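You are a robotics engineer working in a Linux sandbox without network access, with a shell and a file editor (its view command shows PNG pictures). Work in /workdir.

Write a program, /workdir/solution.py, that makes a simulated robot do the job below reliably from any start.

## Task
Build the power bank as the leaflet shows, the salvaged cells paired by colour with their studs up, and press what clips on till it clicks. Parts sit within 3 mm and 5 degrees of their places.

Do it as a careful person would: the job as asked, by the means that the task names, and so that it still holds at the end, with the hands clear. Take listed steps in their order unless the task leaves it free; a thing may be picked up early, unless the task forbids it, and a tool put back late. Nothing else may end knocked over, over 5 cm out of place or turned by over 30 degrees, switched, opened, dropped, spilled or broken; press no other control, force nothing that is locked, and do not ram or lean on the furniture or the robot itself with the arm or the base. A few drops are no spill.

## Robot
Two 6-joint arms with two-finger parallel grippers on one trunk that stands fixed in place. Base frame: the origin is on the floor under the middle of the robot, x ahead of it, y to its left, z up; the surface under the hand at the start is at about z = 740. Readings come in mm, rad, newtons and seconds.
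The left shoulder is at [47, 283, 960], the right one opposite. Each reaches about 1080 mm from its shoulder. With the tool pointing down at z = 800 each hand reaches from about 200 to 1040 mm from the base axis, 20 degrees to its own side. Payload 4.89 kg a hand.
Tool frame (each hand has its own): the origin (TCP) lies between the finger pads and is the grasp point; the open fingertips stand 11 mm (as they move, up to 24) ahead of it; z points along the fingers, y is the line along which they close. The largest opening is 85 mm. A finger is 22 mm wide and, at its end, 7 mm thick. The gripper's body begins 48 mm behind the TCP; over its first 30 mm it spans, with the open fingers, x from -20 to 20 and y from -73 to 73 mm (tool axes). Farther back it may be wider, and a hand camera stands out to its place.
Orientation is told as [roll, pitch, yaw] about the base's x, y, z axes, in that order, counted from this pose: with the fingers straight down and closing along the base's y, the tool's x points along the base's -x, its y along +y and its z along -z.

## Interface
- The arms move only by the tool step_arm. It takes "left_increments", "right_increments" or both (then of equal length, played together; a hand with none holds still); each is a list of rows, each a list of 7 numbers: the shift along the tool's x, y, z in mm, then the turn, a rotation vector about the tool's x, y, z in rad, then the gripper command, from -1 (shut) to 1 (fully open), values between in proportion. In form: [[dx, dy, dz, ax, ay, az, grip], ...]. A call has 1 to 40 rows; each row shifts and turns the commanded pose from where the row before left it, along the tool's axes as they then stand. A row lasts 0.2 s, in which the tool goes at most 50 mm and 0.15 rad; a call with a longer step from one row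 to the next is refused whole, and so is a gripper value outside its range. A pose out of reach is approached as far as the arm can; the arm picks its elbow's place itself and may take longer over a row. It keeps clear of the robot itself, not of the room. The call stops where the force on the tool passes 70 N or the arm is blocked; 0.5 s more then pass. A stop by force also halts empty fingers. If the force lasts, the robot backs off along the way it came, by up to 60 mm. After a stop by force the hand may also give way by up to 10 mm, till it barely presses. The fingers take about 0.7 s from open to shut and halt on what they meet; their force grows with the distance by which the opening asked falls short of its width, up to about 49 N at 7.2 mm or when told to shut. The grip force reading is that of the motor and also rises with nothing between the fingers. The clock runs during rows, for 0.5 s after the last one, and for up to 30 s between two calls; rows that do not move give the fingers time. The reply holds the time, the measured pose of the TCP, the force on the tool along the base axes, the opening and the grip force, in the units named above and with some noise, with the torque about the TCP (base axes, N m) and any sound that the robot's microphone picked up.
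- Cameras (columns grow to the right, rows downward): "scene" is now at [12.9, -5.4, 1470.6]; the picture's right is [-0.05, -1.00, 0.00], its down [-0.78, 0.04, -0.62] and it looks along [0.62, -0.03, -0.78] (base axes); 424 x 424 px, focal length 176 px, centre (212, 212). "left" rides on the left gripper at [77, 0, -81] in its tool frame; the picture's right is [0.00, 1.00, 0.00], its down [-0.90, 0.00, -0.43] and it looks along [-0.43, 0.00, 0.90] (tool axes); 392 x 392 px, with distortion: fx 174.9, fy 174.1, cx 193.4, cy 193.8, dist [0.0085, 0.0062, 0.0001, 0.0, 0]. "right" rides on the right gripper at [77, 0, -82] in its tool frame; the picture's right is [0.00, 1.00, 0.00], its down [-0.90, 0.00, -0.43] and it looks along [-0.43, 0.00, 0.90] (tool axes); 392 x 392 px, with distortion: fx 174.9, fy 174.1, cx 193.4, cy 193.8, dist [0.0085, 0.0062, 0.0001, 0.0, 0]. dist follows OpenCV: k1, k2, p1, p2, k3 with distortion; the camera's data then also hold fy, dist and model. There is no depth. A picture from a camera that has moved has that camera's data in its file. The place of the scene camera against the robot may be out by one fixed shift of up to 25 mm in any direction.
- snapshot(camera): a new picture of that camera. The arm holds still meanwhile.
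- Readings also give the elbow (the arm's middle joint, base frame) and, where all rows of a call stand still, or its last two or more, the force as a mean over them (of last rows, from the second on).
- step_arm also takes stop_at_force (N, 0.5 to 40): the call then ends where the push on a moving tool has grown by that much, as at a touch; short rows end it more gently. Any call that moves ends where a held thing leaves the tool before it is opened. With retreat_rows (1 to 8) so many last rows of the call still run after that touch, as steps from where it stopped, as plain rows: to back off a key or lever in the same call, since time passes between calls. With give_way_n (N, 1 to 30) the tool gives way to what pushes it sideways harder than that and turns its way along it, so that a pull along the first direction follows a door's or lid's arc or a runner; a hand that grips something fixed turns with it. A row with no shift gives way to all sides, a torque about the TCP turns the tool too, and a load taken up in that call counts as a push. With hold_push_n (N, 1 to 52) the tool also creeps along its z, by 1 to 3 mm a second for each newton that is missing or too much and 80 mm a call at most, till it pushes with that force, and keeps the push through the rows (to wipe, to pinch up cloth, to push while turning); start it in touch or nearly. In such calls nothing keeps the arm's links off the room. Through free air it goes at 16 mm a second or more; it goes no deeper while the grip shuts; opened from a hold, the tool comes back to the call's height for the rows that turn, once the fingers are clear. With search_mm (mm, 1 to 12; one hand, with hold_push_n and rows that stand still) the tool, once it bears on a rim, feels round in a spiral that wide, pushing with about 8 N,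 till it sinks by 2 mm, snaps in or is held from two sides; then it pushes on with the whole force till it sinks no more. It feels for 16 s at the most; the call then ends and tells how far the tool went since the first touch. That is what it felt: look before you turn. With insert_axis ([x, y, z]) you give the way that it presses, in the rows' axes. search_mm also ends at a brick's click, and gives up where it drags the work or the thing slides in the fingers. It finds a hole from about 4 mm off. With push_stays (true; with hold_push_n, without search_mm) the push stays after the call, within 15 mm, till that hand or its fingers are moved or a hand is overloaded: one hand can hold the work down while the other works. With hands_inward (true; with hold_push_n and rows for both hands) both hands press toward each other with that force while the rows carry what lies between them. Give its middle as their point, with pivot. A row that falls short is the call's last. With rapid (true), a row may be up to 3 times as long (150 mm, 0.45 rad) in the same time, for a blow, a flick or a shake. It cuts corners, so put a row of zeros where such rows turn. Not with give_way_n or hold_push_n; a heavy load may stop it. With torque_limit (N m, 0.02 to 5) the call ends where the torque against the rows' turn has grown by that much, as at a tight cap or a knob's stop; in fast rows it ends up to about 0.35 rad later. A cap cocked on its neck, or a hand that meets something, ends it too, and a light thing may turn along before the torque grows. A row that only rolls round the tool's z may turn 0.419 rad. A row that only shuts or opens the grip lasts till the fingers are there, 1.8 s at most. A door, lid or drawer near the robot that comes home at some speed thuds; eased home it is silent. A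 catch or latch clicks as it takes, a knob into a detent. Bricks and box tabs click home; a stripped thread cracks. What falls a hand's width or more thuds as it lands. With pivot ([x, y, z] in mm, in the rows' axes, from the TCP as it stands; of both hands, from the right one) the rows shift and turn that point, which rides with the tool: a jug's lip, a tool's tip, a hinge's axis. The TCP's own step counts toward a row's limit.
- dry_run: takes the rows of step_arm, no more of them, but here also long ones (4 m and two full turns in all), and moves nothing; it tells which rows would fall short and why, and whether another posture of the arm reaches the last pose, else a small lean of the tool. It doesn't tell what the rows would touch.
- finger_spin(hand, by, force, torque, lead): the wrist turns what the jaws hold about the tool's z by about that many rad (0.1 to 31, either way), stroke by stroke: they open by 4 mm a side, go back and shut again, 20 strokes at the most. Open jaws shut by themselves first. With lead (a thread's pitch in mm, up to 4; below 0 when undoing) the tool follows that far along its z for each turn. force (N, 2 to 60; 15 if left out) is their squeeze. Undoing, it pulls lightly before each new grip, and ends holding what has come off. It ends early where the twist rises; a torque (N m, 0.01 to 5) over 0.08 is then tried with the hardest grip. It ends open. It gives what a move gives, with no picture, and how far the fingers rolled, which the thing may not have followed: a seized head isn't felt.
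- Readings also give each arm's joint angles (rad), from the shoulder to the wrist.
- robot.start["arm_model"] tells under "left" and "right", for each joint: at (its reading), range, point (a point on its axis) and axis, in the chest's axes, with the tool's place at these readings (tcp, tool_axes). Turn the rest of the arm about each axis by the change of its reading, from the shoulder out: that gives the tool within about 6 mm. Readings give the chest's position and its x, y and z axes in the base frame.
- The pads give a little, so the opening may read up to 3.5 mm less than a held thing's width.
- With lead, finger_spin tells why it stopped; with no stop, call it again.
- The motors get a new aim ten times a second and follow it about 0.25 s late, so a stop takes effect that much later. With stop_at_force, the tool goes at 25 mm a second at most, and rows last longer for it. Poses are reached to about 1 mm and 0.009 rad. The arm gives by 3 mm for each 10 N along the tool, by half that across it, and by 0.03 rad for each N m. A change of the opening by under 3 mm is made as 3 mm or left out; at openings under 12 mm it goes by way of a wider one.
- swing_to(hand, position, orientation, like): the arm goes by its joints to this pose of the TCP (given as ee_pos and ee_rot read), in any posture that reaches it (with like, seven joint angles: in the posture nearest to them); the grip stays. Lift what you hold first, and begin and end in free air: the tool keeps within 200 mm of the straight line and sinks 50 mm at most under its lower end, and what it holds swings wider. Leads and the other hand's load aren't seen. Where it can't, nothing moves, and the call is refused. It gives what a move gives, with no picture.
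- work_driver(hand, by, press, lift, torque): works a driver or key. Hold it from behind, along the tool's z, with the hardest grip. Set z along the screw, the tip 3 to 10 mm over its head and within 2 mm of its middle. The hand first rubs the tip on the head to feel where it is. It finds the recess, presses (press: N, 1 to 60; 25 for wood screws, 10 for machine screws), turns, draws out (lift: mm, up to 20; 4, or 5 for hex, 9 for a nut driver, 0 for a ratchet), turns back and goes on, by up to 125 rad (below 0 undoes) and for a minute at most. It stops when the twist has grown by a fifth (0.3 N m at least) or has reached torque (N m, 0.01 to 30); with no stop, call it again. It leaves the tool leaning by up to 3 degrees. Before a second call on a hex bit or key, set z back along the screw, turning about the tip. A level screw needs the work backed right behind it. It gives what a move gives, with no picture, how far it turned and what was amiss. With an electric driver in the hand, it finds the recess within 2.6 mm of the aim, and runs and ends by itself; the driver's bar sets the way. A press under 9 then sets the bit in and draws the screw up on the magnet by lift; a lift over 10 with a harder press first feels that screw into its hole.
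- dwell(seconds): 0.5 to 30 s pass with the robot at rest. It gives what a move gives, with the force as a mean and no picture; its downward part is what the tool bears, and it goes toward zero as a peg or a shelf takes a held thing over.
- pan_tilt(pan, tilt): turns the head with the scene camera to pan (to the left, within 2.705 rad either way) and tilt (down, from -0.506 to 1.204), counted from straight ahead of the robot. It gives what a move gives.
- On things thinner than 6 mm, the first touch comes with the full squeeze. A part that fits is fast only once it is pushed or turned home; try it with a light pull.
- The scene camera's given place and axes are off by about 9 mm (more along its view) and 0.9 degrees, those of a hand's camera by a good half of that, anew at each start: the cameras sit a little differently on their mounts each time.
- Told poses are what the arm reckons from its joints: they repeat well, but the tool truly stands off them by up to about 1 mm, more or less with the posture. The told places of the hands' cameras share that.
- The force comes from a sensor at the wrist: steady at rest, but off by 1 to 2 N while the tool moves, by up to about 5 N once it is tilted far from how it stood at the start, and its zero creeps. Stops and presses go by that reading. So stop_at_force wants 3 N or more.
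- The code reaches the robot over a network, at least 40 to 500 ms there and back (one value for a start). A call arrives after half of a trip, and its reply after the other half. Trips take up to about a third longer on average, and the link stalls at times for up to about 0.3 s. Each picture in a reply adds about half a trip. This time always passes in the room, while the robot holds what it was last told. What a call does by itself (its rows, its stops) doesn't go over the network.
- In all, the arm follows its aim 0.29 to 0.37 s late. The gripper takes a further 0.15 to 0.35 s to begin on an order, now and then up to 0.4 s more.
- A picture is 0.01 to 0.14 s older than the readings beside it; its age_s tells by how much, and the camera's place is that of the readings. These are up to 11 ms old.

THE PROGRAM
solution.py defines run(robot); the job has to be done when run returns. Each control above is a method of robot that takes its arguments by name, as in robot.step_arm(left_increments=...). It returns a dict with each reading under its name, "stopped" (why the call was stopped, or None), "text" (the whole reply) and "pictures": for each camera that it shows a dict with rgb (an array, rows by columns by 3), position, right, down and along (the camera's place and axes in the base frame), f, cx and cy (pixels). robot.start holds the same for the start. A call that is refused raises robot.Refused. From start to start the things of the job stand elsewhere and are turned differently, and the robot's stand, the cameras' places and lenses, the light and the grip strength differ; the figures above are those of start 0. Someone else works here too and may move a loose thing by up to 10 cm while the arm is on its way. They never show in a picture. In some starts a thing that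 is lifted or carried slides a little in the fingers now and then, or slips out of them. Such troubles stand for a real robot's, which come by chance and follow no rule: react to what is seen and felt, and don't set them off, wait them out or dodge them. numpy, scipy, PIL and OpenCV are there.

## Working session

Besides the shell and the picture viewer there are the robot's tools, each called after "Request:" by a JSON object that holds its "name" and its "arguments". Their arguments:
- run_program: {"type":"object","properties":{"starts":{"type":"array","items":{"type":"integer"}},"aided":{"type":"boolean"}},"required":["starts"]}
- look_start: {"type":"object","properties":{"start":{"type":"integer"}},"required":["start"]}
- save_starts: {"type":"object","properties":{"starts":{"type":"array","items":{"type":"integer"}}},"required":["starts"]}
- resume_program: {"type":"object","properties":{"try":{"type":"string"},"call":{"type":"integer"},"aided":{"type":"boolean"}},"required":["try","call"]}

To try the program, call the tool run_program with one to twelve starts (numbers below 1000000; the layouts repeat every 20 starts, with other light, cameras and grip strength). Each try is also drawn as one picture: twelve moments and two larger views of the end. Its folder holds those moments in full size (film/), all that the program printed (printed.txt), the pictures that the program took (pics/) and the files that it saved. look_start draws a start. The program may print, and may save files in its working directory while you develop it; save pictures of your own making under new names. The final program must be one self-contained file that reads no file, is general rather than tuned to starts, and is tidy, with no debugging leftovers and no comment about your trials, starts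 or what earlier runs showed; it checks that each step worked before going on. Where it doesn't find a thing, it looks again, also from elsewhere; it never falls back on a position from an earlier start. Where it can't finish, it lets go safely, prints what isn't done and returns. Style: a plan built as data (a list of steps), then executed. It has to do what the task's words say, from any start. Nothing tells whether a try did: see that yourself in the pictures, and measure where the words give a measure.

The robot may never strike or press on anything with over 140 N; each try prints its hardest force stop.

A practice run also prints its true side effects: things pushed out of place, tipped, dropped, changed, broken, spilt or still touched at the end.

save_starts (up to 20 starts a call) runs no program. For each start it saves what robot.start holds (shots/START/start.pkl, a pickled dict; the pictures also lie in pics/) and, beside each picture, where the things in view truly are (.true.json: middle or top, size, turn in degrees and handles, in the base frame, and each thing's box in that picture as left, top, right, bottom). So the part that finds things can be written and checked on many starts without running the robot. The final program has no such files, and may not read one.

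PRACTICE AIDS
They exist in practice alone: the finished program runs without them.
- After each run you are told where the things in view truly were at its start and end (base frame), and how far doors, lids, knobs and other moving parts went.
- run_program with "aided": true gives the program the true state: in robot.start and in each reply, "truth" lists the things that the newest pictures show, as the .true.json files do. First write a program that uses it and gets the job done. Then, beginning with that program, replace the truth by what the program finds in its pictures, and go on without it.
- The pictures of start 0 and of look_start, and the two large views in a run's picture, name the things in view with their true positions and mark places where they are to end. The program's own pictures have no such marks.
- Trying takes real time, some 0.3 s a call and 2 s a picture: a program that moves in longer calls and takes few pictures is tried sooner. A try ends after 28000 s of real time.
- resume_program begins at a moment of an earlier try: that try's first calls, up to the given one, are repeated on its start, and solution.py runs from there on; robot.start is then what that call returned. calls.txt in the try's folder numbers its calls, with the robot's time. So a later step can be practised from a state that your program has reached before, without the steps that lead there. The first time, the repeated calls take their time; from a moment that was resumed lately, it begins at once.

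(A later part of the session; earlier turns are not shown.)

```bash
cd /workdir && wc -l src/*.py && cat mk
```

```text
  199 src/1_geometry.py
  166 src/2_parts.py
  407 src/3_vision.py
  135 src/4_arm.py
  280 src/5_bench.py
  414 src/6_build.py
 1601 total
#!/bin/bash
# ./mk = final program, ./mk dev = with logging shim
cd /workdir; cat src/*.py > solution.py; [ "$1" = dev ] && cat dev/shim.py >> solution.py; python3 -m py_compile solution.py && wc -l solution.py
```

```bash
cd /workdir && cat src/1_*.py src/2_*.py
```

```text
"""Builds the power bank that the leaflet shows.

The job is the list PLAN. Every part is found with the hand cameras by matching a solid model of it,
turned upright between the two hands where it lies on its side, pressed into its place and checked.
Lengths are in mm and poses are 4 x 4 matrices.
"""
from dataclasses import dataclass, field
from functools import cached_property, lru_cache, partial
from itertools import product

import cv2
import numpy as np
from scipy.spatial import ConvexHull
from scipy.spatial.transform import Rotation

# ---------------------------------------------------------------------------------------- geometry

DEG = np.pi / 180
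X, Y, Z = np.eye(3)


def unit(v):
    v = np.asarray(v, float)
    return v / np.maximum(np.linalg.norm(v, axis=-1, keepdims=True), 1e-9)


def rot(vector):
    return cv2.Rodrigues(np.asarray(vector, float))[0]


def rotvec(matrix):
    return Rotation.from_matrix(matrix[:3, :3]).as_rotvec()


def pose(position=(0, 0, 0), rotation=np.eye(3)):
    T = np.eye(4)
    T[:3, :3], T[:3, 3] = rotation, position
    return T


def shift(x=0., y=0., z=0.):
    return pose((x, y, z))


def turn(axis, degrees):
    return pose(rotation=rot(np.asarray(axis) * degrees * DEG))


def inv(T):
    return pose(-T[:3, :3].T @ T[:3, 3], T[:3, :3].T)


def apply(T, points):
    return np.asarray(points, float) @ T[:3, :3].T + T[:3, 3]


def angle(a, b):
    """The angle between two directions, in degrees."""
    return np.arccos(np.clip(unit(a) @ unit(b), -1, 1)) / DEG


def grid(*axes):
    return np.stack(np.meshgrid(*axes, indexing='ij'), -1).reshape(-1, len(axes)).astype(float)


def box(x, y, z):
    """The corners of a box, from its three spans."""
    return grid(x, y, z)


def slab(length, width, z, radius=0., at=(0, 0)):
    """The corners of a box about an upright axis, with rounded upright edges."""
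    arcs = [(a * (length / 2 - radius + radius * np.cos(t)), b * (width / 2 - radius + radius * np.sin(t)))
            for a, b, t in product((1, -1), (1, -1), np.linspace(0, np.pi / 2, 4 if radius else 1))]
    return np.array([(at[0] + x, at[1] + y, height) for x, y in arcs for height in z])


def lathe(*rings, at=(0, 0)):
    """The corners of a round body, from its rings (radius, height)."""
    return np.array([(at[0] + r * np.cos(t), at[1] + r * np.sin(t), z)
                     for r, z in rings for t in np.arange(20) * np.pi / 10])


def drum(radius, z, at=(0, 0)):
    return lathe((radius, z[0]), (radius, z[1]), at=at)


class Solid:
    """A convex body of one paint. A mark is only seen, it is in nothing's way."""

    def __init__(self, corners, paint='black', mark=False):
        self.corners, self.paint, self.mark = corners, paint, mark
        hull = ConvexHull(corners)
        planes = np.unique(hull.equations.round(5), axis=0)
        self.normals, self.offsets = planes[:, :3], planes[:, 3]
        self.centre = corners.mean(0)
        self.radius = np.linalg.norm(corners - self.centre, axis=1).max()
        self.edges = [(*corners[np.delete(hull.simplices[f], k)], *hull.equations[[f, g], :3])
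                      for f, others in enumerate(hull.neighbors) for k, g in enumerate(others)
                      if f < g and hull.equations[f, :3] @ hull.equations[g, :3] < .9999]

    def distance(self, points):
        """How far points lie outside at least; below zero within."""
        return (points @ self.normals.T + self.offsets).max(-1)

    def entry(self, eye, rays):
        """How far each ray goes from the eye till it enters; infinite where it misses."""
        depth = np.full(len(rays), np.inf)
        middle = self.centre - eye
        near = np.flatnonzero(middle @ middle - (rays @ middle) ** 2 < self.radius ** 2)
        slope = rays[near] @ self.normals.T + 1e-12
        reach = -(self.normals @ eye + self.offsets) / slope
        enter = np.where(slope < 0, reach, 0).max(1)
        hit = (enter > 0) & (enter < np.where(slope > 0, reach, np.inf).min(1))
        depth[near[hit]] = enter[hit]
        return depth


class Model:
    """A rigid thing made of solids, with points strung along its edges."""

    def __init__(self, *solids, spacing=1.5):
        self.solids = solids
        self.bodies = [s for s in solids if not s.mark]
        self.paints = np.array([s.paint for s in solids] + [''])
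        self.paint = max(self.bodies, key=lambda s: s.radius).paint
        self.corners = np.vstack([s.corners for s in self.bodies])
        self.low, self.high = self.corners.min(0), self.corners.max(0)
        self.centre = (self.low + self.high) / 2
        self.radius = np.linalg.norm(self.corners - self.centre, axis=1).max()
        rows = []
        for solid in solids:
            for a, b, n1, n2 in solid.edges:
                length = np.linalg.norm(b - a)
                count = max(1, round(length / spacing))
                share = (np.arange(count)[:, None] + .5) / count
                traits = np.r_[(b - a) / length, n1, n2, length / count, solid.mark]
                rows.append(np.c_[a + share * (b - a), np.tile(traits, (count, 1))])
        rows = np.vstack(rows)
        self.points, self.tangents, self.faces = rows[:, :3], rows[:, 3:6], rows[:, 6:12].reshape(-1, 2, 3)
        self.lengths = rows[:, 12]
        self.skin = np.r_[self.corners, self.points[rows[:, 13] == 0]]

    @cached_property
    def bare(self):
        """The same without its marks."""
        return Model(*self.bodies)

    def cast(self, eye, rays):
        """The depth and the index of the solid that each ray meets first (-1 for none)."""
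        depths = np.array([s.entry(eye, rays) for s in self.solids])
        depth = depths.min(0)
        return depth, np.where(np.isfinite(depth), depths.argmin(0), -1)

    def distance(self, points, within):
        """The least distance of the points from the model, where it is less than `within`."""
        least = within
        points = points[((points > self.low - within) & (points < self.high + within)).all(1)]
        if len(points):
            least = min(least, *(s.distance(points).min() for s in self.bodies))
        return least


@dataclass(eq=False, frozen=True)
class Body:
    """A model at a pose."""
    model: Model
    pose: np.ndarray

    @cached_property
    def centre(self):
        return apply(self.pose, self.model.centre)

    @cached_property
    def bounds(self):
        corners = apply(self.pose, self.model.corners)
        return corners.min(0), corners.max(0)

    @property
    def bottom(self):
        return self.bounds[0][2]

    @property
    def top(self):
        return self.bounds[1][2]

    def moved(self, T):
        return Body(self.model, T @ self.pose)

    def cast(self, eye, rays):
        return self.model.cast(apply(inv(self.pose), eye), rays @ self.pose[:3, :3])

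    def gap(self, other, within):
        """The clearance between two bodies, up to `within`; below zero where they overlap."""
        if max(*(self.bounds[0] - other.bounds[1]), *(other.bounds[0] - self.bounds[1])) >= within:
            return within
        into = inv(other.pose) @ self.pose
        return min(other.model.distance(apply(into, self.model.skin), within),
                   self.model.distance(apply(inv(into), other.model.skin), within))


# ------------------------------------------------------------------------------------------- parts
# A part's origin is the middle of its underside and its axes are those of the base once it is fitted:
# x toward the ports, y toward the handle, z up.

TABLE_Z, MAT_Z = 740., 746.

# Ranges of brightness, of red against green and of blue against green: logarithms, the work board being 0.
PAINTS = {
    'mat': ((-.45, .2), (-.02, .04), (-.05, .03)),
    'table': ((-.3, .08), (-.09, -.05), (.11, .18)),
    'white': ((.15, .9), (-.08, -.02), (.07, .14)),
    'grey': ((-.6, .9), (-.1, -.03), (.08, .2)),
    'black': ((-3, -.55), (-.12, .02), (-.02, .19)),
    'pit': ((-3, .9), (-.12, .02), (.02, .19)),
    'screen': ((-.7, .2), (-.19, -.1), (-.03, .06)),
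    'red': ((-1.4, .2), (.42, 1.1), (-.1, .12)),
    'pink': ((-.9, .15), (.18, .47), (.15, .33)),
    'orange': ((-1.5, .2), (.33, .62), (-.85, -.24)),
    'green': ((-1.3, 0), (-.9, -.25), (-.5, -.15)),
    'blue': ((-1.1, 0), (-.48, -.17), (.3, .62)),
    'circuit': ((-1.2, .3), (-.45, -.08), (.17, .55)),
}
SHADES = {'pit': -1.4, 'black': -1., 'circuit': -.3, 'grey': .2, 'white': .4}   # lightness; any other paint is 0


def mark(corners, paint):
    return Solid(corners, paint, mark=True)


def corner_guides(length, width, at, z):
    """The four dark angles that mark a socket on the cover."""
    return [mark(box(at[0] + a * (length / 2 + np.array(x)), at[1] + b * (width / 2 + np.array(y)), z), 'black')
            for a, b in product((1, -1), (1, -1)) for x, y in (((-3.5, 2), (.3, 2)), ((.3, 2), (-3.5, 2)))]


def round_guide(radius, at, z):
    return [mark(drum(radius + 2.7, z, at), 'black'), mark(drum(radius + .5, (z[0], z[1] + .05), at), 'orange')]


def cell_model(paint):
    return Model(Solid(drum(9, (0, 64.4)), paint), mark(drum(7.6, (64, 64.5)), 'white'),
                 mark(drum(3.6, (64, 65)), 'grey'))


WELLS = {paint: [(x, 13.5), (x, -13.5)] for paint, x in (('green', -44), ('pink', -17), ('blue', 10))}
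SOCKETS = {'display': (-34, -13), 'button': (6, -13), 'lens': (40, -13), 'handle': (0, 17)}

BASE = Model(Solid(slab(126, 58, (0, 16.5), 3)), Solid(slab(121, 52, (16, 22), 2)),
             *[mark(drum(9.6, (21, 22.05), at), 'pit') for pair in WELLS.values() for at in pair],
             mark(slab(11.4, 31, (21, 22.05), at=(44, 0)), 'pit'), spacing=2)
BOARD = Model(Solid(slab(10, 30, (0, 13)), 'white'), Solid(slab(2, 44, (12, 56)), 'circuit'),
              Solid(slab(12, 36, (55, 64)), 'white'),
              *[Solid(box((0, 13), (y - 6.5, y + 6.5), (38, 44)), 'circuit') for y in (10, -10)],
              *[mark(box((11, 13.05), (y - 6.55, y + 6.55), (37.95, 44.05)), 'grey') for y in (10, -10)],
              mark(box((0, 1.1), (-16, -2), (25, 38)), 'grey'))
PLATE = Model(Solid(slab(77, 50, (0, 8.3), 1), 'white'), Solid(box((27.7, 38.3), (-7, 7), (8, 11)), 'red'),
              *[mark(slab(67, 8, (8, 8.35), at=(1.2, y)), 'grey') for y in (13.4, -13.4)])
FUSE = Model(Solid(slab(35, 12, (0, 8)), 'red'), mark(slab(14, 5, (7, 8.05)), 'white'), spacing=1)
COVER = Model(Solid(slab(125.5, 57.8, (0, 70.4), 3), 'orange'),
              *corner_guides(34, 18, SOCKETS['display'], (70, 72.4)),
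              *corner_guides(96, 12, SOCKETS['handle'], (70, 72.4)),
              *round_guide(7, SOCKETS['button'], (70, 72.4)), *round_guide(10, SOCKETS['lens'], (70, 72.4)),
              *[mark(box((62, 62.8), (y - 7, y + 7), (34, 41)), 'black') for y in (9.5, -9.5)], spacing=2)
DISPLAY = Model(Solid(slab(34, 18, (0, 9))), mark(slab(29, 13, (8, 9.05)), 'screen'),
                *[mark(box((x - 2, x + 2), (-5, top), (8, 9.1)), 'black')
                  for x, top in ((-9.6, -2), (-3.2, .5), (3.2, 2.8), (9.6, 5))], spacing=1)
BUTTON = Model(Solid(drum(6.1, (0, 5)), 'green'), Solid(lathe((7, 4), (7, 9), (6.2, 10)), 'green'), spacing=1)
LENS = Model(Solid(lathe((10, 0), (10, 9.2), (7.2, 12.6), (3, 14)), 'white'), spacing=1)
HANDLE = Model(Solid(box((-48, 48), (-6, 6), (14, 22))),
               *[Solid(slab(12, 12, (0, 21), at=(x, 0))) for x in (42, -42)])


# What stands fixed about the base's first place, in the axes of the robot.
MAT = Model(Solid(box((-150, 370), (-340, 340), (-6, 0)), 'mat'), spacing=20)
NESTS = [Model(Solid(drum(13, (0, 9), at), 'mat'), spacing=3)
         for at in ((30, 160), (30, 215), (-30, 160), (-30, 270), (-90, 160), (-90, 215))]
NESTS += [Model(Solid(slab(7, 20, (0, 7), at=(x, -150)), 'mat'), spacing=3) for x in (-106, -74)]
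LEAFLET = Model(Solid(np.array([(x, y, z) for x, z in ((173, 0), (365, 265), (420, 0)) for y in (-212, 212)]),
                      'paper'), spacing=10)
OTHER_WORK = Model(Solid(box((-110, 400), (-800, -385), (-6, 130)), 'other'), spacing=20)
TABLE = Model(Solid(box((100, 1200), (-900, 900), (TABLE_Z - 30, TABLE_Z)), 'table'), spacing=500)


def tip(width):
    """How far the fingertips stand ahead of the TCP at this opening."""
    return np.sqrt(57 ** 2 - (width / 2 - 6) ** 2) - 32.9


@dataclass(eq=False)
class Grasp:
    """The tool's pose in the axes of a part, and the width that the fingers meet."""
    pose: np.ndarray
    width: float
    cost: float = 0.

    @property
    def from_above(self):
        return self.pose[2, 2] < -.99


def grasps(width, tips, approach, closing, spins=1, slack=0):
    """The holds with the fingertips at this point or `slack` beside it: either way round, and at each like turn."""
    T = pose(tips, np.c_[np.cross(closing, approach), closing, approach]) @ shift(z=-tip(width))
    found = {}
    for k, roll, aside in product(range(spins), (0, 180), (0, slack, -slack)):
        spun = turn(Z, 360 * k / spins) @ T @ turn(Z, roll) @ shift(aside)
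        found.setdefault(tuple(spun.round(3).flat), Grasp(spun, width, abs(aside) / 3))
    return list(found.values())


@dataclass(eq=False)
class Kind:
    """What is known about a sort of part."""
    name: str
    model: Model
    rests: list         # the part's axes that may point up while it lies about
    spins: int          # how many turns about its z leave it the same
    grasps: list
    bias: float = 0.    # how much the first of its rests is favoured where the pictures leave a doubt


ROUND = 12
BASE_KIND = Kind('base', BASE, [Z], 1, [])
KINDS = {kind.name: kind for kind in [
    Kind('cover', COVER, [Y, -Y, Z, -Z, X, -X], 1, grasps(58, (0, 0, 46), -Z, Y)
         + grasps(71, (50, -7, 35.2), -Y, Z, 2) + grasps(71, (-50, -7, 35.2), -Y, Z, 2)),
    Kind('plate', PLATE, [Z, -Z], 1, grasps(50, (0, 0, 1.3), -Z, Y, slack=12)),
    *[Kind(paint + ' cell', cell_model(paint), [Z, X, -Z], ROUND, grasps(18, (0, 0, 54), -Z, Y, ROUND)
           + grasps(18, (-6, 0, 20), -X, Y, ROUND, 8)) for paint in WELLS],
    Kind('board', BOARD, [X, -X, Z], 1, grasps(12, (0, 0, 50), -Z, X) + grasps(44, (-4, 0, 26), -X, Y, 2, 7)),
    Kind('handle', HANDLE, [Y, Z, -Z], 2, grasps(12, (0, 0, 11), -Z, Y)
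         + grasps(22, (42, -3.5, 11), -Y, Z, 2) + grasps(22, (-42, -3.5, 11), -Y, Z, 2)),
    Kind('display', DISPLAY, [Z, -Z, Y, -Y], 1, grasps(18, (0, 0, 2), -Z, Y)),
    Kind('fuse', FUSE, [Z, -Z, Y], 2, grasps(12, (0, 0, 2.7), -Z, Y)),
    Kind('button', BUTTON, [Z, X], ROUND, grasps(14, (0, 0, 3.5), -Z, Y, ROUND), .3),
    Kind('lens', LENS, [Z, X], ROUND, grasps(20, (0, 0, 3), -Z, Y, ROUND), .6),
]}


# -------------------------------------------------------------------------------------------- plan

@dataclass(eq=False)
class Step:
    """One part to be fitted."""
    name: str
    home: tuple         # its place in the axes of the base
    entry: float        # how far above that it may first meet the work
    clicks: bool = True
    slides: float = 0.  # how far it goes down its well after the fingers have let go

    @property
    def kind(self):
        return KINDS[self.name]


COVER_TOP = 86.4
PLAN = [
    *[Step(paint + ' cell', (*well, 3), 19, clicks=False, slides=12) for paint in WELLS for well in WELLS[paint]],
    Step('board', (44, 0, 10), 12),
    Step('plate', (-17, 0, 63), 6, clicks=False),
    Step('fuse', (29.3, 0, 74), 3),
    Step('cover', (0, 0, 16), 66),
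    *[Step(name, (*SOCKETS[name], COVER_TOP), 3) for name in ('display', 'button', 'lens', 'handle')],
]
```

```bash
cd /workdir && cat src/3_*.py
```

```text
# ------------------------------------------------------------------------------------------ vision

class View:
    """One picture of a hand camera."""

    def __init__(self, picture, camera):
        self.camera = camera
        self.image = cv2.GaussianBlur(picture['rgb'].astype(np.float32), (0, 0), .5)
        u, _, v = np.linalg.svd(np.c_[picture['right'], picture['down'], picture['along']])
        self.told = pose(picture['position'], u @ v)
        self.focus = np.array([picture['f'], picture.get('fy', picture['f'])])
        self.middle = np.array([picture['cx'], picture['cy']])
        self.dist = picture.get('dist', np.zeros(5))
        self.hands = []

    @property
    def pose(self):
        return self.told @ self.camera.mount

    @property
    def eye(self):
        return self.pose[:3, 3]

    def pixel(self, points):
        """Where points, given in the camera's axes, lie in the picture."""
        depth = np.maximum(points[..., 2], 1e-3)
        x, y = points[..., 0] / depth, points[..., 1] / depth
        k1, k2, p1, p2, k3 = self.dist
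        r = np.minimum(x * x + y * y, 4)
        bent = [x * k + 2 * p1 * x * y + p2 * (r + 2 * x * x), y * k + p1 * (r + 2 * y * y) + 2 * p2 * x * y]
        return np.stack(bent, -1) * self.focus + self.middle

    def project(self, points):
        return self.pixel(apply(inv(self.pose), points))

    def shows(self, pixels):
        return ((pixels > 3) & (pixels < np.array(self.image.shape[1::-1]) - 4)).all(-1)

    def sample(self, pixels):
        return cv2.remap(self.image, pixels.astype(np.float32), None, cv2.INTER_CUBIC,
                         borderMode=cv2.BORDER_REPLICATE)

    def tones(self, pixels):
        """The colours at these pixels in the terms of PAINTS."""
        logs = np.log(np.maximum(self.sample(pixels) / self.camera.white, 0) + .08) - np.log(1.08)
        return np.stack([logs.mean(-1), logs[..., 0] - logs[..., 1], logs[..., 2] - logs[..., 1]], -1)

    def colours(self, points, others):
        """The colours of those points that are in plain view."""
        pixels = self.project(points)
        return self.sample(pixels[None])[0][self.shows(pixels) & ~self.hidden(unit(points - self.eye), np.inf, others)]

    def hidden(self, rays, reach, others, paints=()):
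        """The rays on which a hand or another body comes within reach, or shows one of these paints."""
        eye, hidden = self.eye, np.zeros(len(rays), bool)
        for body in self.hands + others:
            middle = body.centre - eye
            if (middle @ middle - (rays @ middle) ** 2).min(initial=np.inf) < body.model.radius ** 2:
                depth, index = body.cast(eye, rays)
                hidden |= (depth < reach) | np.isin(body.model.paints, paints)[index]
        return hidden

    def edges_of(self, body, others):
        """The model's edge points that should show, with tangents, lengths and the paints on either side."""
        model, eye = body.model, apply(inv(body.pose), self.eye)
        facing = (model.faces * (eye - model.points)[:, None]).sum(2) > 0
        sharp = model.faces.prod(1).sum(1) < .5
        keep = np.flatnonzero((facing.sum(1) == 1) | (facing.all(1) & sharp))
        points, tangents = model.points[keep], model.tangents[keep]
        rays, reach = unit(points - eye), np.linalg.norm(points - eye, axis=1)
        aside = unit(np.cross(rays, tangents))
        sides = np.stack([model.paints[model.cast(eye, unit(points + k * aside - eye))[1]] for k in (.3, -.3)], 1)
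        seen = (sides[:, 0] != sides[:, 1]) & (model.cast(eye, rays)[0] > reach - .3)
        for k in (1.5, -1.5):
            seen &= ~self.hidden(unit(points + k * aside - eye) @ body.pose[:3, :3].T, reach - 1, others)
        return points[seen], tangents[seen], model.lengths[keep][seen], sides[seen]

    def edges_near(self, pixels, along, reach):
        """For each pixel the normal, the way along it to the nearest colour edge, and that edge's strength."""
        normals = np.c_[-along[:, 1], along[:, 0]]
        steps = np.arange(-reach - 1, reach + 1.01, .25)
        line = pixels[:, None] + steps[:, None] * normals[:, None]
        profile = sum(self.sample(line + k * along[:, None]) for k in (-.7, 0, .7)) / 3
        slope = np.linalg.norm(profile[:, 4:] - profile[:, :-4], axis=2)
        before, here, after, steps = slope[:, :-2], slope[:, 1:-1], slope[:, 2:], steps[3:-3]
        merit = here * ((here >= before) & (here > after)) * np.exp(-(steps / reach) ** 2)
        best = np.arange(len(pixels)), merit.argmax(1)
        bend = np.minimum(before[best] - 2 * here[best] + after[best], -1e-6)
        way = steps[best[1]] + .25 * np.clip(.5 * (before[best] - after[best]) / bend, -1, 1)
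        return normals, way, np.where((merit[best] > 0) & self.shows(pixels), here[best], 0)


def nudge(x):
    """The pose made of three shifts (mm) and three turns (degrees)."""
    return pose(x[:3], rot(x[3:6] * DEG))


def fit_edges(body, views, others, spread, axes=np.eye(3), reaches=(3, 2, 1.5, 1.5), camera=None):
    """The body moved till its edges lie on those of the pictures.

    `spread` tells how far it may shift along and turn about `axes`. With a camera, the place of that
    camera on its hand is fitted as well.
    """
    frame = pose(body.centre, axes)
    spread = np.r_[spread, [6, 6, 6, .7, .7, .7] if camera else []]
    x = np.r_[np.zeros(6), camera.mount[:3, 3], rotvec(camera.mount) / DEG] if camera else np.zeros(6)

    def placed(x):
        return frame @ nudge(x) @ inv(frame) @ body.pose

    def in_camera(x, view):
        return inv(view.told @ nudge(x[6:]) if camera else view.pose) @ placed(x)

    for round_, reach in enumerate(reaches):
        if round_ % 3 == 0:
            edges = [(view, *view.edges_of(Body(body.model, placed(x)), others)) for view in views]
        stiffness, pull = np.diag(spread ** -2.), -x / spread ** 2
        for view, points, tangents, lengths, sides in edges:
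            if len(points) < 4:
                continue
            pixels = view.pixel(apply(in_camera(x, view), points))
            along = unit(view.pixel(apply(in_camera(x, view), points + .3 * tangents)) - pixels)
            normals, way, strength = view.edges_near(pixels, along, reach)
            slopes = np.array([((view.pixel(apply(in_camera(x + dx, view), points)) - pixels) * normals).sum(1)
                               for dx in np.eye(len(x)) * .01]) / .01
            faint = np.isin(sides, ('pit', 'grey')).any(1) & (sides != '').all(1)
            weights = lengths * np.where(faint, .25, 1) * np.clip((strength - 3) / 12, 0, 1)
            weights /= 1 + (way / (.3 * reach)) ** 2
            stiffness += (slopes * weights) @ slopes.T
            pull += slopes @ (weights * way)
        x += np.linalg.solve(stiffness, pull)
        if camera:
            camera.mount = nudge(x[6:])
    return Body(body.model, placed(x))


def misfit(tones, paint):
    """How far colours lie outside the range of a paint."""
    low, high = np.array(PAINTS[paint]).T
    return ((np.maximum(np.maximum(low - tones, tones - high), 0) / [.1, .03, .03]) ** 2).sum(-1)


def votes(tones, paint, off_mat):
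    """From -1 to 1: do the colours show this paint, rather than the ground or something else?"""
    ground = np.minimum(misfit(tones, 'mat'), np.where(off_mat, misfit(tones, 'table'), 6))
    own = misfit(tones, paint)
    if paint == 'white':
        own = np.minimum(own, misfit(tones, 'grey') + 2)
    return np.tanh((np.minimum(ground, 6) - own - .3) / 2)


class Patch:
    """What one view shows about a point, on an even grid of rays."""

    def __init__(self, view, model, centre, search, cell, ground, others):
        self.eye, self.cell, self.centre = view.eye, cell, centre
        self.ahead = unit(centre - self.eye)
        across = unit(np.cross(self.ahead, view.pose[:3, 1]))
        self.axes = np.array([across, np.cross(self.ahead, across)])
        count = int((1.15 * model.radius + 1.5 * search) / cell) + 4
        self.size, steps = 2 * count + 1, np.arange(-count, count + 1) * cell
        points = centre + grid(steps, steps) @ self.axes
        self.rays, pixels = unit(points - self.eye), view.project(points)
        tones = view.tones(pixels.reshape(self.size, self.size, 2)).reshape(-1, 3)
        self.seen = view.shows(pixels) & ~view.hidden(self.rays, np.linalg.norm(centre - self.eye), others,
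                                                      model.paints[:-1])
        rim = self.seen & (np.linalg.norm(points - centre, axis=1) > model.radius + 3) & (abs(tones[:, 0]) < .5)
        if rim.sum() > 20:
            tones[:, 0] -= np.median(tones[rim, 0])
        off_mat = ground.beyond(self.eye + self.rays * ((MAT_Z - self.eye[2]) / self.rays[:, 2:])) > -4
        known = {paint: votes(tones, paint, off_mat) * self.seen for paint in set(model.paints[:-1])}
        self.votes = np.array([np.maximum(known[s.paint], known[model.paint if s.mark and s.paint == 'black'
                                                                else s.paint]) for s in model.solids])
        self.light = tones[:, 0] - tones[:, 1:].sum(1) / 3 + np.maximum(tones[:, 1:].max(1), 0)
        self.spill = np.maximum(known[model.paint], 0)

    def score(self, body, shifts):
        """For each shift of the body, in mm2: the area that speaks for it, that is in view, and that it has."""
        index = body.cast(self.eye, self.rays)[1]
        inside = (index >= 0).astype(np.uint8).reshape(self.size, self.size)
        near, far = (cv2.dilate(inside, np.ones((k, k), np.uint8)) for k in (3, 7))
        cells, ring = np.flatnonzero(inside), np.flatnonzero(far - near)
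        start = body.centre - self.eye
        drift = ((start + shifts) / ((start + shifts) @ self.ahead)[:, None] - start / (start @ self.ahead))
        steps = np.round(drift @ self.axes.T * np.linalg.norm(self.centre - self.eye) / self.cell).astype(int)
        steps = steps[:, :1] * self.size + steps[:, 1:]
        at, around = (cells + steps) % len(index), (ring + steps) % len(index)
        merit = self.votes[index[cells], at].sum(1) - self.spill[around].sum(1)
        return np.array([merit, self.seen[at].sum(1), np.full(len(at), len(cells))]) * self.cell ** 2

    def pattern(self, body):
        """How well the light and dark markings of the body show where they should (mm2)."""
        index = body.cast(self.eye, self.rays)[1].reshape(self.size, self.size)
        inside = cv2.erode(((index >= 0) & self.seen.reshape(index.shape)) * 1., np.ones((3, 3)))

        def blurred(values, width):
            return cv2.GaussianBlur(values * inside, (0, 0), width) / (cv2.GaussianBlur(inside, (0, 0), width) + 1e-6)

        shades = np.array([SHADES.get(paint, 0.) for paint in body.model.paints])[index]
        due, shown = (blurred(v, .7) - blurred(v, 4) for v in (shades, self.light.reshape(index.shape)))
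        return (inside * due * (shown - .3 * due)).sum() * self.cell ** 2


class Ground:
    """The table with the work board on it."""

    def __init__(self, origin=None):
        self.origin = origin

    def beyond(self, points):
        """How far points lie outside the work board's outline; below zero within it."""
        if self.origin is None:
            return np.zeros(np.shape(points)[:-1])
        local = (points - self.origin)[..., :2]
        return np.maximum(MAT.low[:2] - local, local - MAT.high[:2]).max(-1)

    def height(self, points):
        return np.where(self.beyond(points) <= 0, MAT_Z, TABLE_Z)

    def lay(self, model, rotation, spot):
        """The model lying level with its middle over the spot."""
        body = Body(model, pose(spot, rotation[:3, :3]) @ shift(*-model.centre))
        return Body(model, shift(z=self.height(spot) - body.bottom) @ body.pose)

    def rests(self, body):
        """The ways in which a level body can lie where it is: flat, or leaning on the work board's edge."""
        centre, model = body.centre, body.model
        ways = [shift(z=MAT_Z - body.bottom) @ body.pose] if self.beyond(centre) < 3 else []
        if self.beyond(apply(body.pose, model.corners)).max() > 0:
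            outward = unit([self.beyond(centre + d) - self.beyond(centre - d) for d in (X, Y, Z)])
            for lean in range(45):
                T = pose(centre) @ turn(np.cross(Z, outward), lean) @ pose(-centre) @ body.pose
                skin = apply(T, model.skin)
                lift = TABLE_Z - skin[:, 2].min()
                if (skin[:, 2] + lift > self.height(skin) - .4).all():
                    ways.append(shift(z=lift) @ T)
                    break
        return [Body(model, T) for T in ways] or [body]

    def freedom(self, body):
        """How far a resting body may be shifted and turned to suit the pictures."""
        return (10, 10, 1, 2, 2, 10) if lean(body) > .5 else (10, 10, .4, .02, .02, 10)


class Shelf(Ground):
    """The top of the work, for a part that has come to lie there."""

    def __init__(self, origin, level):
        super().__init__(origin)
        self.level = level

    def height(self, points):
        return np.full(np.shape(points)[:-1], self.level)

    def rests(self, body):
        return [body]

    def freedom(self, body):
        return 10, 10, 2, 4, 4, 10


def standing_on(up):
    """The turn that brings this axis of a part to point up."""
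    return turn(np.cross(up, Z), 90) if up[2] == 0 else turn(X, 90 - 90 * up[2])


def upright(body):
    """The body standing level on the work board, at the same spot and heading."""
    T = body.pose
    return Body(body.model, shift(*T[:2, 3], MAT_Z) @ turn(Z, np.arctan2(T[1, 0], T[0, 0]) / DEG))


@dataclass(eq=False)
class Match:
    """A pose of a part and how well the pictures bear it out."""
    body: Body
    merit: float            # the area that speaks for it (mm2 a view), markings counting many times
    share: float = 0.       # the share of its area that has the right colour
    outline: float = 0.     # the share of its outline that shows as an edge

    @property
    def quality(self):
        return (self.share + 2 * self.outline) / 3

    @property
    def sure(self):
        return self.share > .15 and self.quality > .5


def outline_shown(body, views, others):
    """The share of the body's outline along which the pictures have an edge."""
    shown, whole = 0, 0
    for view in views:
        points, tangents, lengths, sides = view.edges_of(body, others)
        if len(points):
            pixels = view.project(apply(body.pose, points))
            along = unit(view.project(apply(body.pose, points + .3 * tangents)) - pixels)
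            _, way, strength = view.edges_near(pixels, along, 3)
            lengths = lengths * (sides == '').any(1) * view.shows(pixels)
            shown, whole = shown + lengths @ ((abs(way) < 1) * np.clip(strength / 6 - .5, 0, 1)), whole + lengths.sum()
    return shown / max(whole, 4 * body.model.radius)


def rate(body, views, ground, others):
    patches = [Patch(view, body.model, body.centre, 0, 1., ground, others) for view in views]
    merit, area, whole = sum(patch.score(body, np.zeros((1, 3))) for patch in patches)[:, 0]
    marks = sum(patch.pattern(body) for patch in patches)
    return Match(body, (merit + 20 * marks) / len(views), merit / (max(area, .5 * whole / len(views)) + 30),
                 outline_shown(body, views, others))


def guesses(kind, views, spot, search, ground, others):
    """Rough matches of a part near the spot, the best first."""
    cell = max(1.3, kind.model.radius / 13)
    steps = np.arange(-(search // cell), search // cell + 1) * cell
    shifts, found, patches = grid(steps, steps, [0]), [], {}
    for up in kind.rests:
        period = 360 / kind.spins if up[2] else 360
        for yaw in np.arange(0, period, 15 if period > 30 else period):
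            body = ground.lay(kind.model, turn(Z, yaw) @ standing_on(up), spot)
            level = round(body.centre[2] / 10)
            if level not in patches:
                patches[level] = [Patch(v, kind.model, body.centre, search, cell, ground, others) for v in views]
            merit = sum(patch.score(body, shifts)[0] for patch in patches[level])
            found.append(Match(body.moved(pose(shifts[merit.argmax()])), merit.max()))
    return ranked(kind, found)


def ranked(kind, matches):
    """The best first. A part lies on its usual side unless the pictures clearly say otherwise."""
    return sorted(matches, key=lambda m: -m.merit * (1 + kind.bias * (m.body.pose[2, :3] @ kind.rests[0] > .7)))


def apart(kind, a, b):
    """The distance and the angle between two poses of a part, its symmetry left aside."""
    relative = inv(a.pose) @ b.pose
    if kind.spins == ROUND:
        turned = angle(relative[:3, 2], Z)
    else:
        turned = min(np.linalg.norm(rotvec(relative @ turn(Z, 360 * k / kind.spins))) / DEG
                     for k in range(kind.spins))
    return np.linalg.norm(a.centre - b.centre), turned


def lean(body):
    """How many degrees the body is off lying flat on one of its sides."""
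    return np.arccos(min(1, np.abs(body.pose[2, :3]).max())) / DEG


def flips(kind, body):
    """The body turned over in each way that keeps its outline but makes a difference."""
    middle, found = pose(kind.model.centre), [body]
    for axis in (X, Y, Z):
        flipped = Body(body.model, body.pose @ middle @ turn(axis, 180) @ inv(middle))
        if all(apart(kind, flipped, other)[1] > 90 for other in found):
            found.append(flipped)
    return found[1:]


def recognise(kind, views, spot, ground, others, search=12):
    """The fitted matches of a part near the spot, the best first."""
    def fit(level):
        for body in ground.rests(level):
            body = fit_edges(body, views, others, ground.freedom(body))
            matches[rate(body, views, ground, others)] = level

    rough, tried, matches = guesses(kind, views, spot, search, ground, others), [], {}
    for guess in rough:
        axes = guess.body.pose[:3, :3]
        fresh = all(np.abs(np.diag(axes.T @ other)).min() < .7 for other in tried)
        if not tried or fresh and len(tried) < 4 and guess.merit > .8 * rough[0].merit:
            tried.append(axes)
            outline = fit_edges(Body(kind.model.bare, guess.body.pose), views, others, (10, 10, 3, .02, .02, 10),
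                                reaches=(6, 5, 4, 3, 2))
            fit(Body(kind.model, outline.pose))
    for flipped in flips(kind, matches[ranked(kind, matches)[0]]):
        fit(flipped)
    return ranked(kind, matches)


def likely_spots(kind, views, area, ground, others, count=5):
    """The spots within the area (spans of x and y) where the views show most of the part's paint."""
    model, found, best = kind.model, [], []
    paints = {model.paint} | ({'screen'} & set(model.paints))
    xs, ys = (np.arange(low, high, 3.) for low, high in area)
    spots, size = grid(xs, ys, [0]), model.high - model.low
    for height in {round(np.abs(up) @ size / 20) * 10 + 2 for up in kind.rests}:
        spots[:, 2] = ground.height(spots) + height
        total, number = 0, 0
        for view in views:
            pixels, reach = view.project(spots), np.linalg.norm(spots - view.eye, axis=1)
            seen = view.shows(pixels)
            seen[seen] = ~view.hidden(unit(spots[seen] - view.eye), reach[seen] + 15, others, list(paints))
            tones = view.tones(pixels.reshape(len(xs), len(ys), 2)).reshape(-1, 3)
            total += seen * np.max([votes(tones, paint, ground.beyond(spots) > -4) for paint in paints], 0).clip(0)
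            number += seen
        shown = (total / (number + .3)).reshape(len(xs), len(ys))
        shown = cv2.GaussianBlur(shown, (0, 0), model.radius / 6) - cv2.GaussianBlur(shown, (0, 0), model.radius / 2)
        peaks = np.flatnonzero((shown == cv2.dilate(shown, np.ones((7, 7)))) & (shown > .015))
        found += [(shown.flat[k], spots[k].copy()) for k in peaks]
    for _, spot in sorted(found, key=lambda f: -f[0]):
        if len(best) < count and all(np.linalg.norm((spot - other)[:2]) > 15 for other in best):
            best.append(spot)
    return best
```

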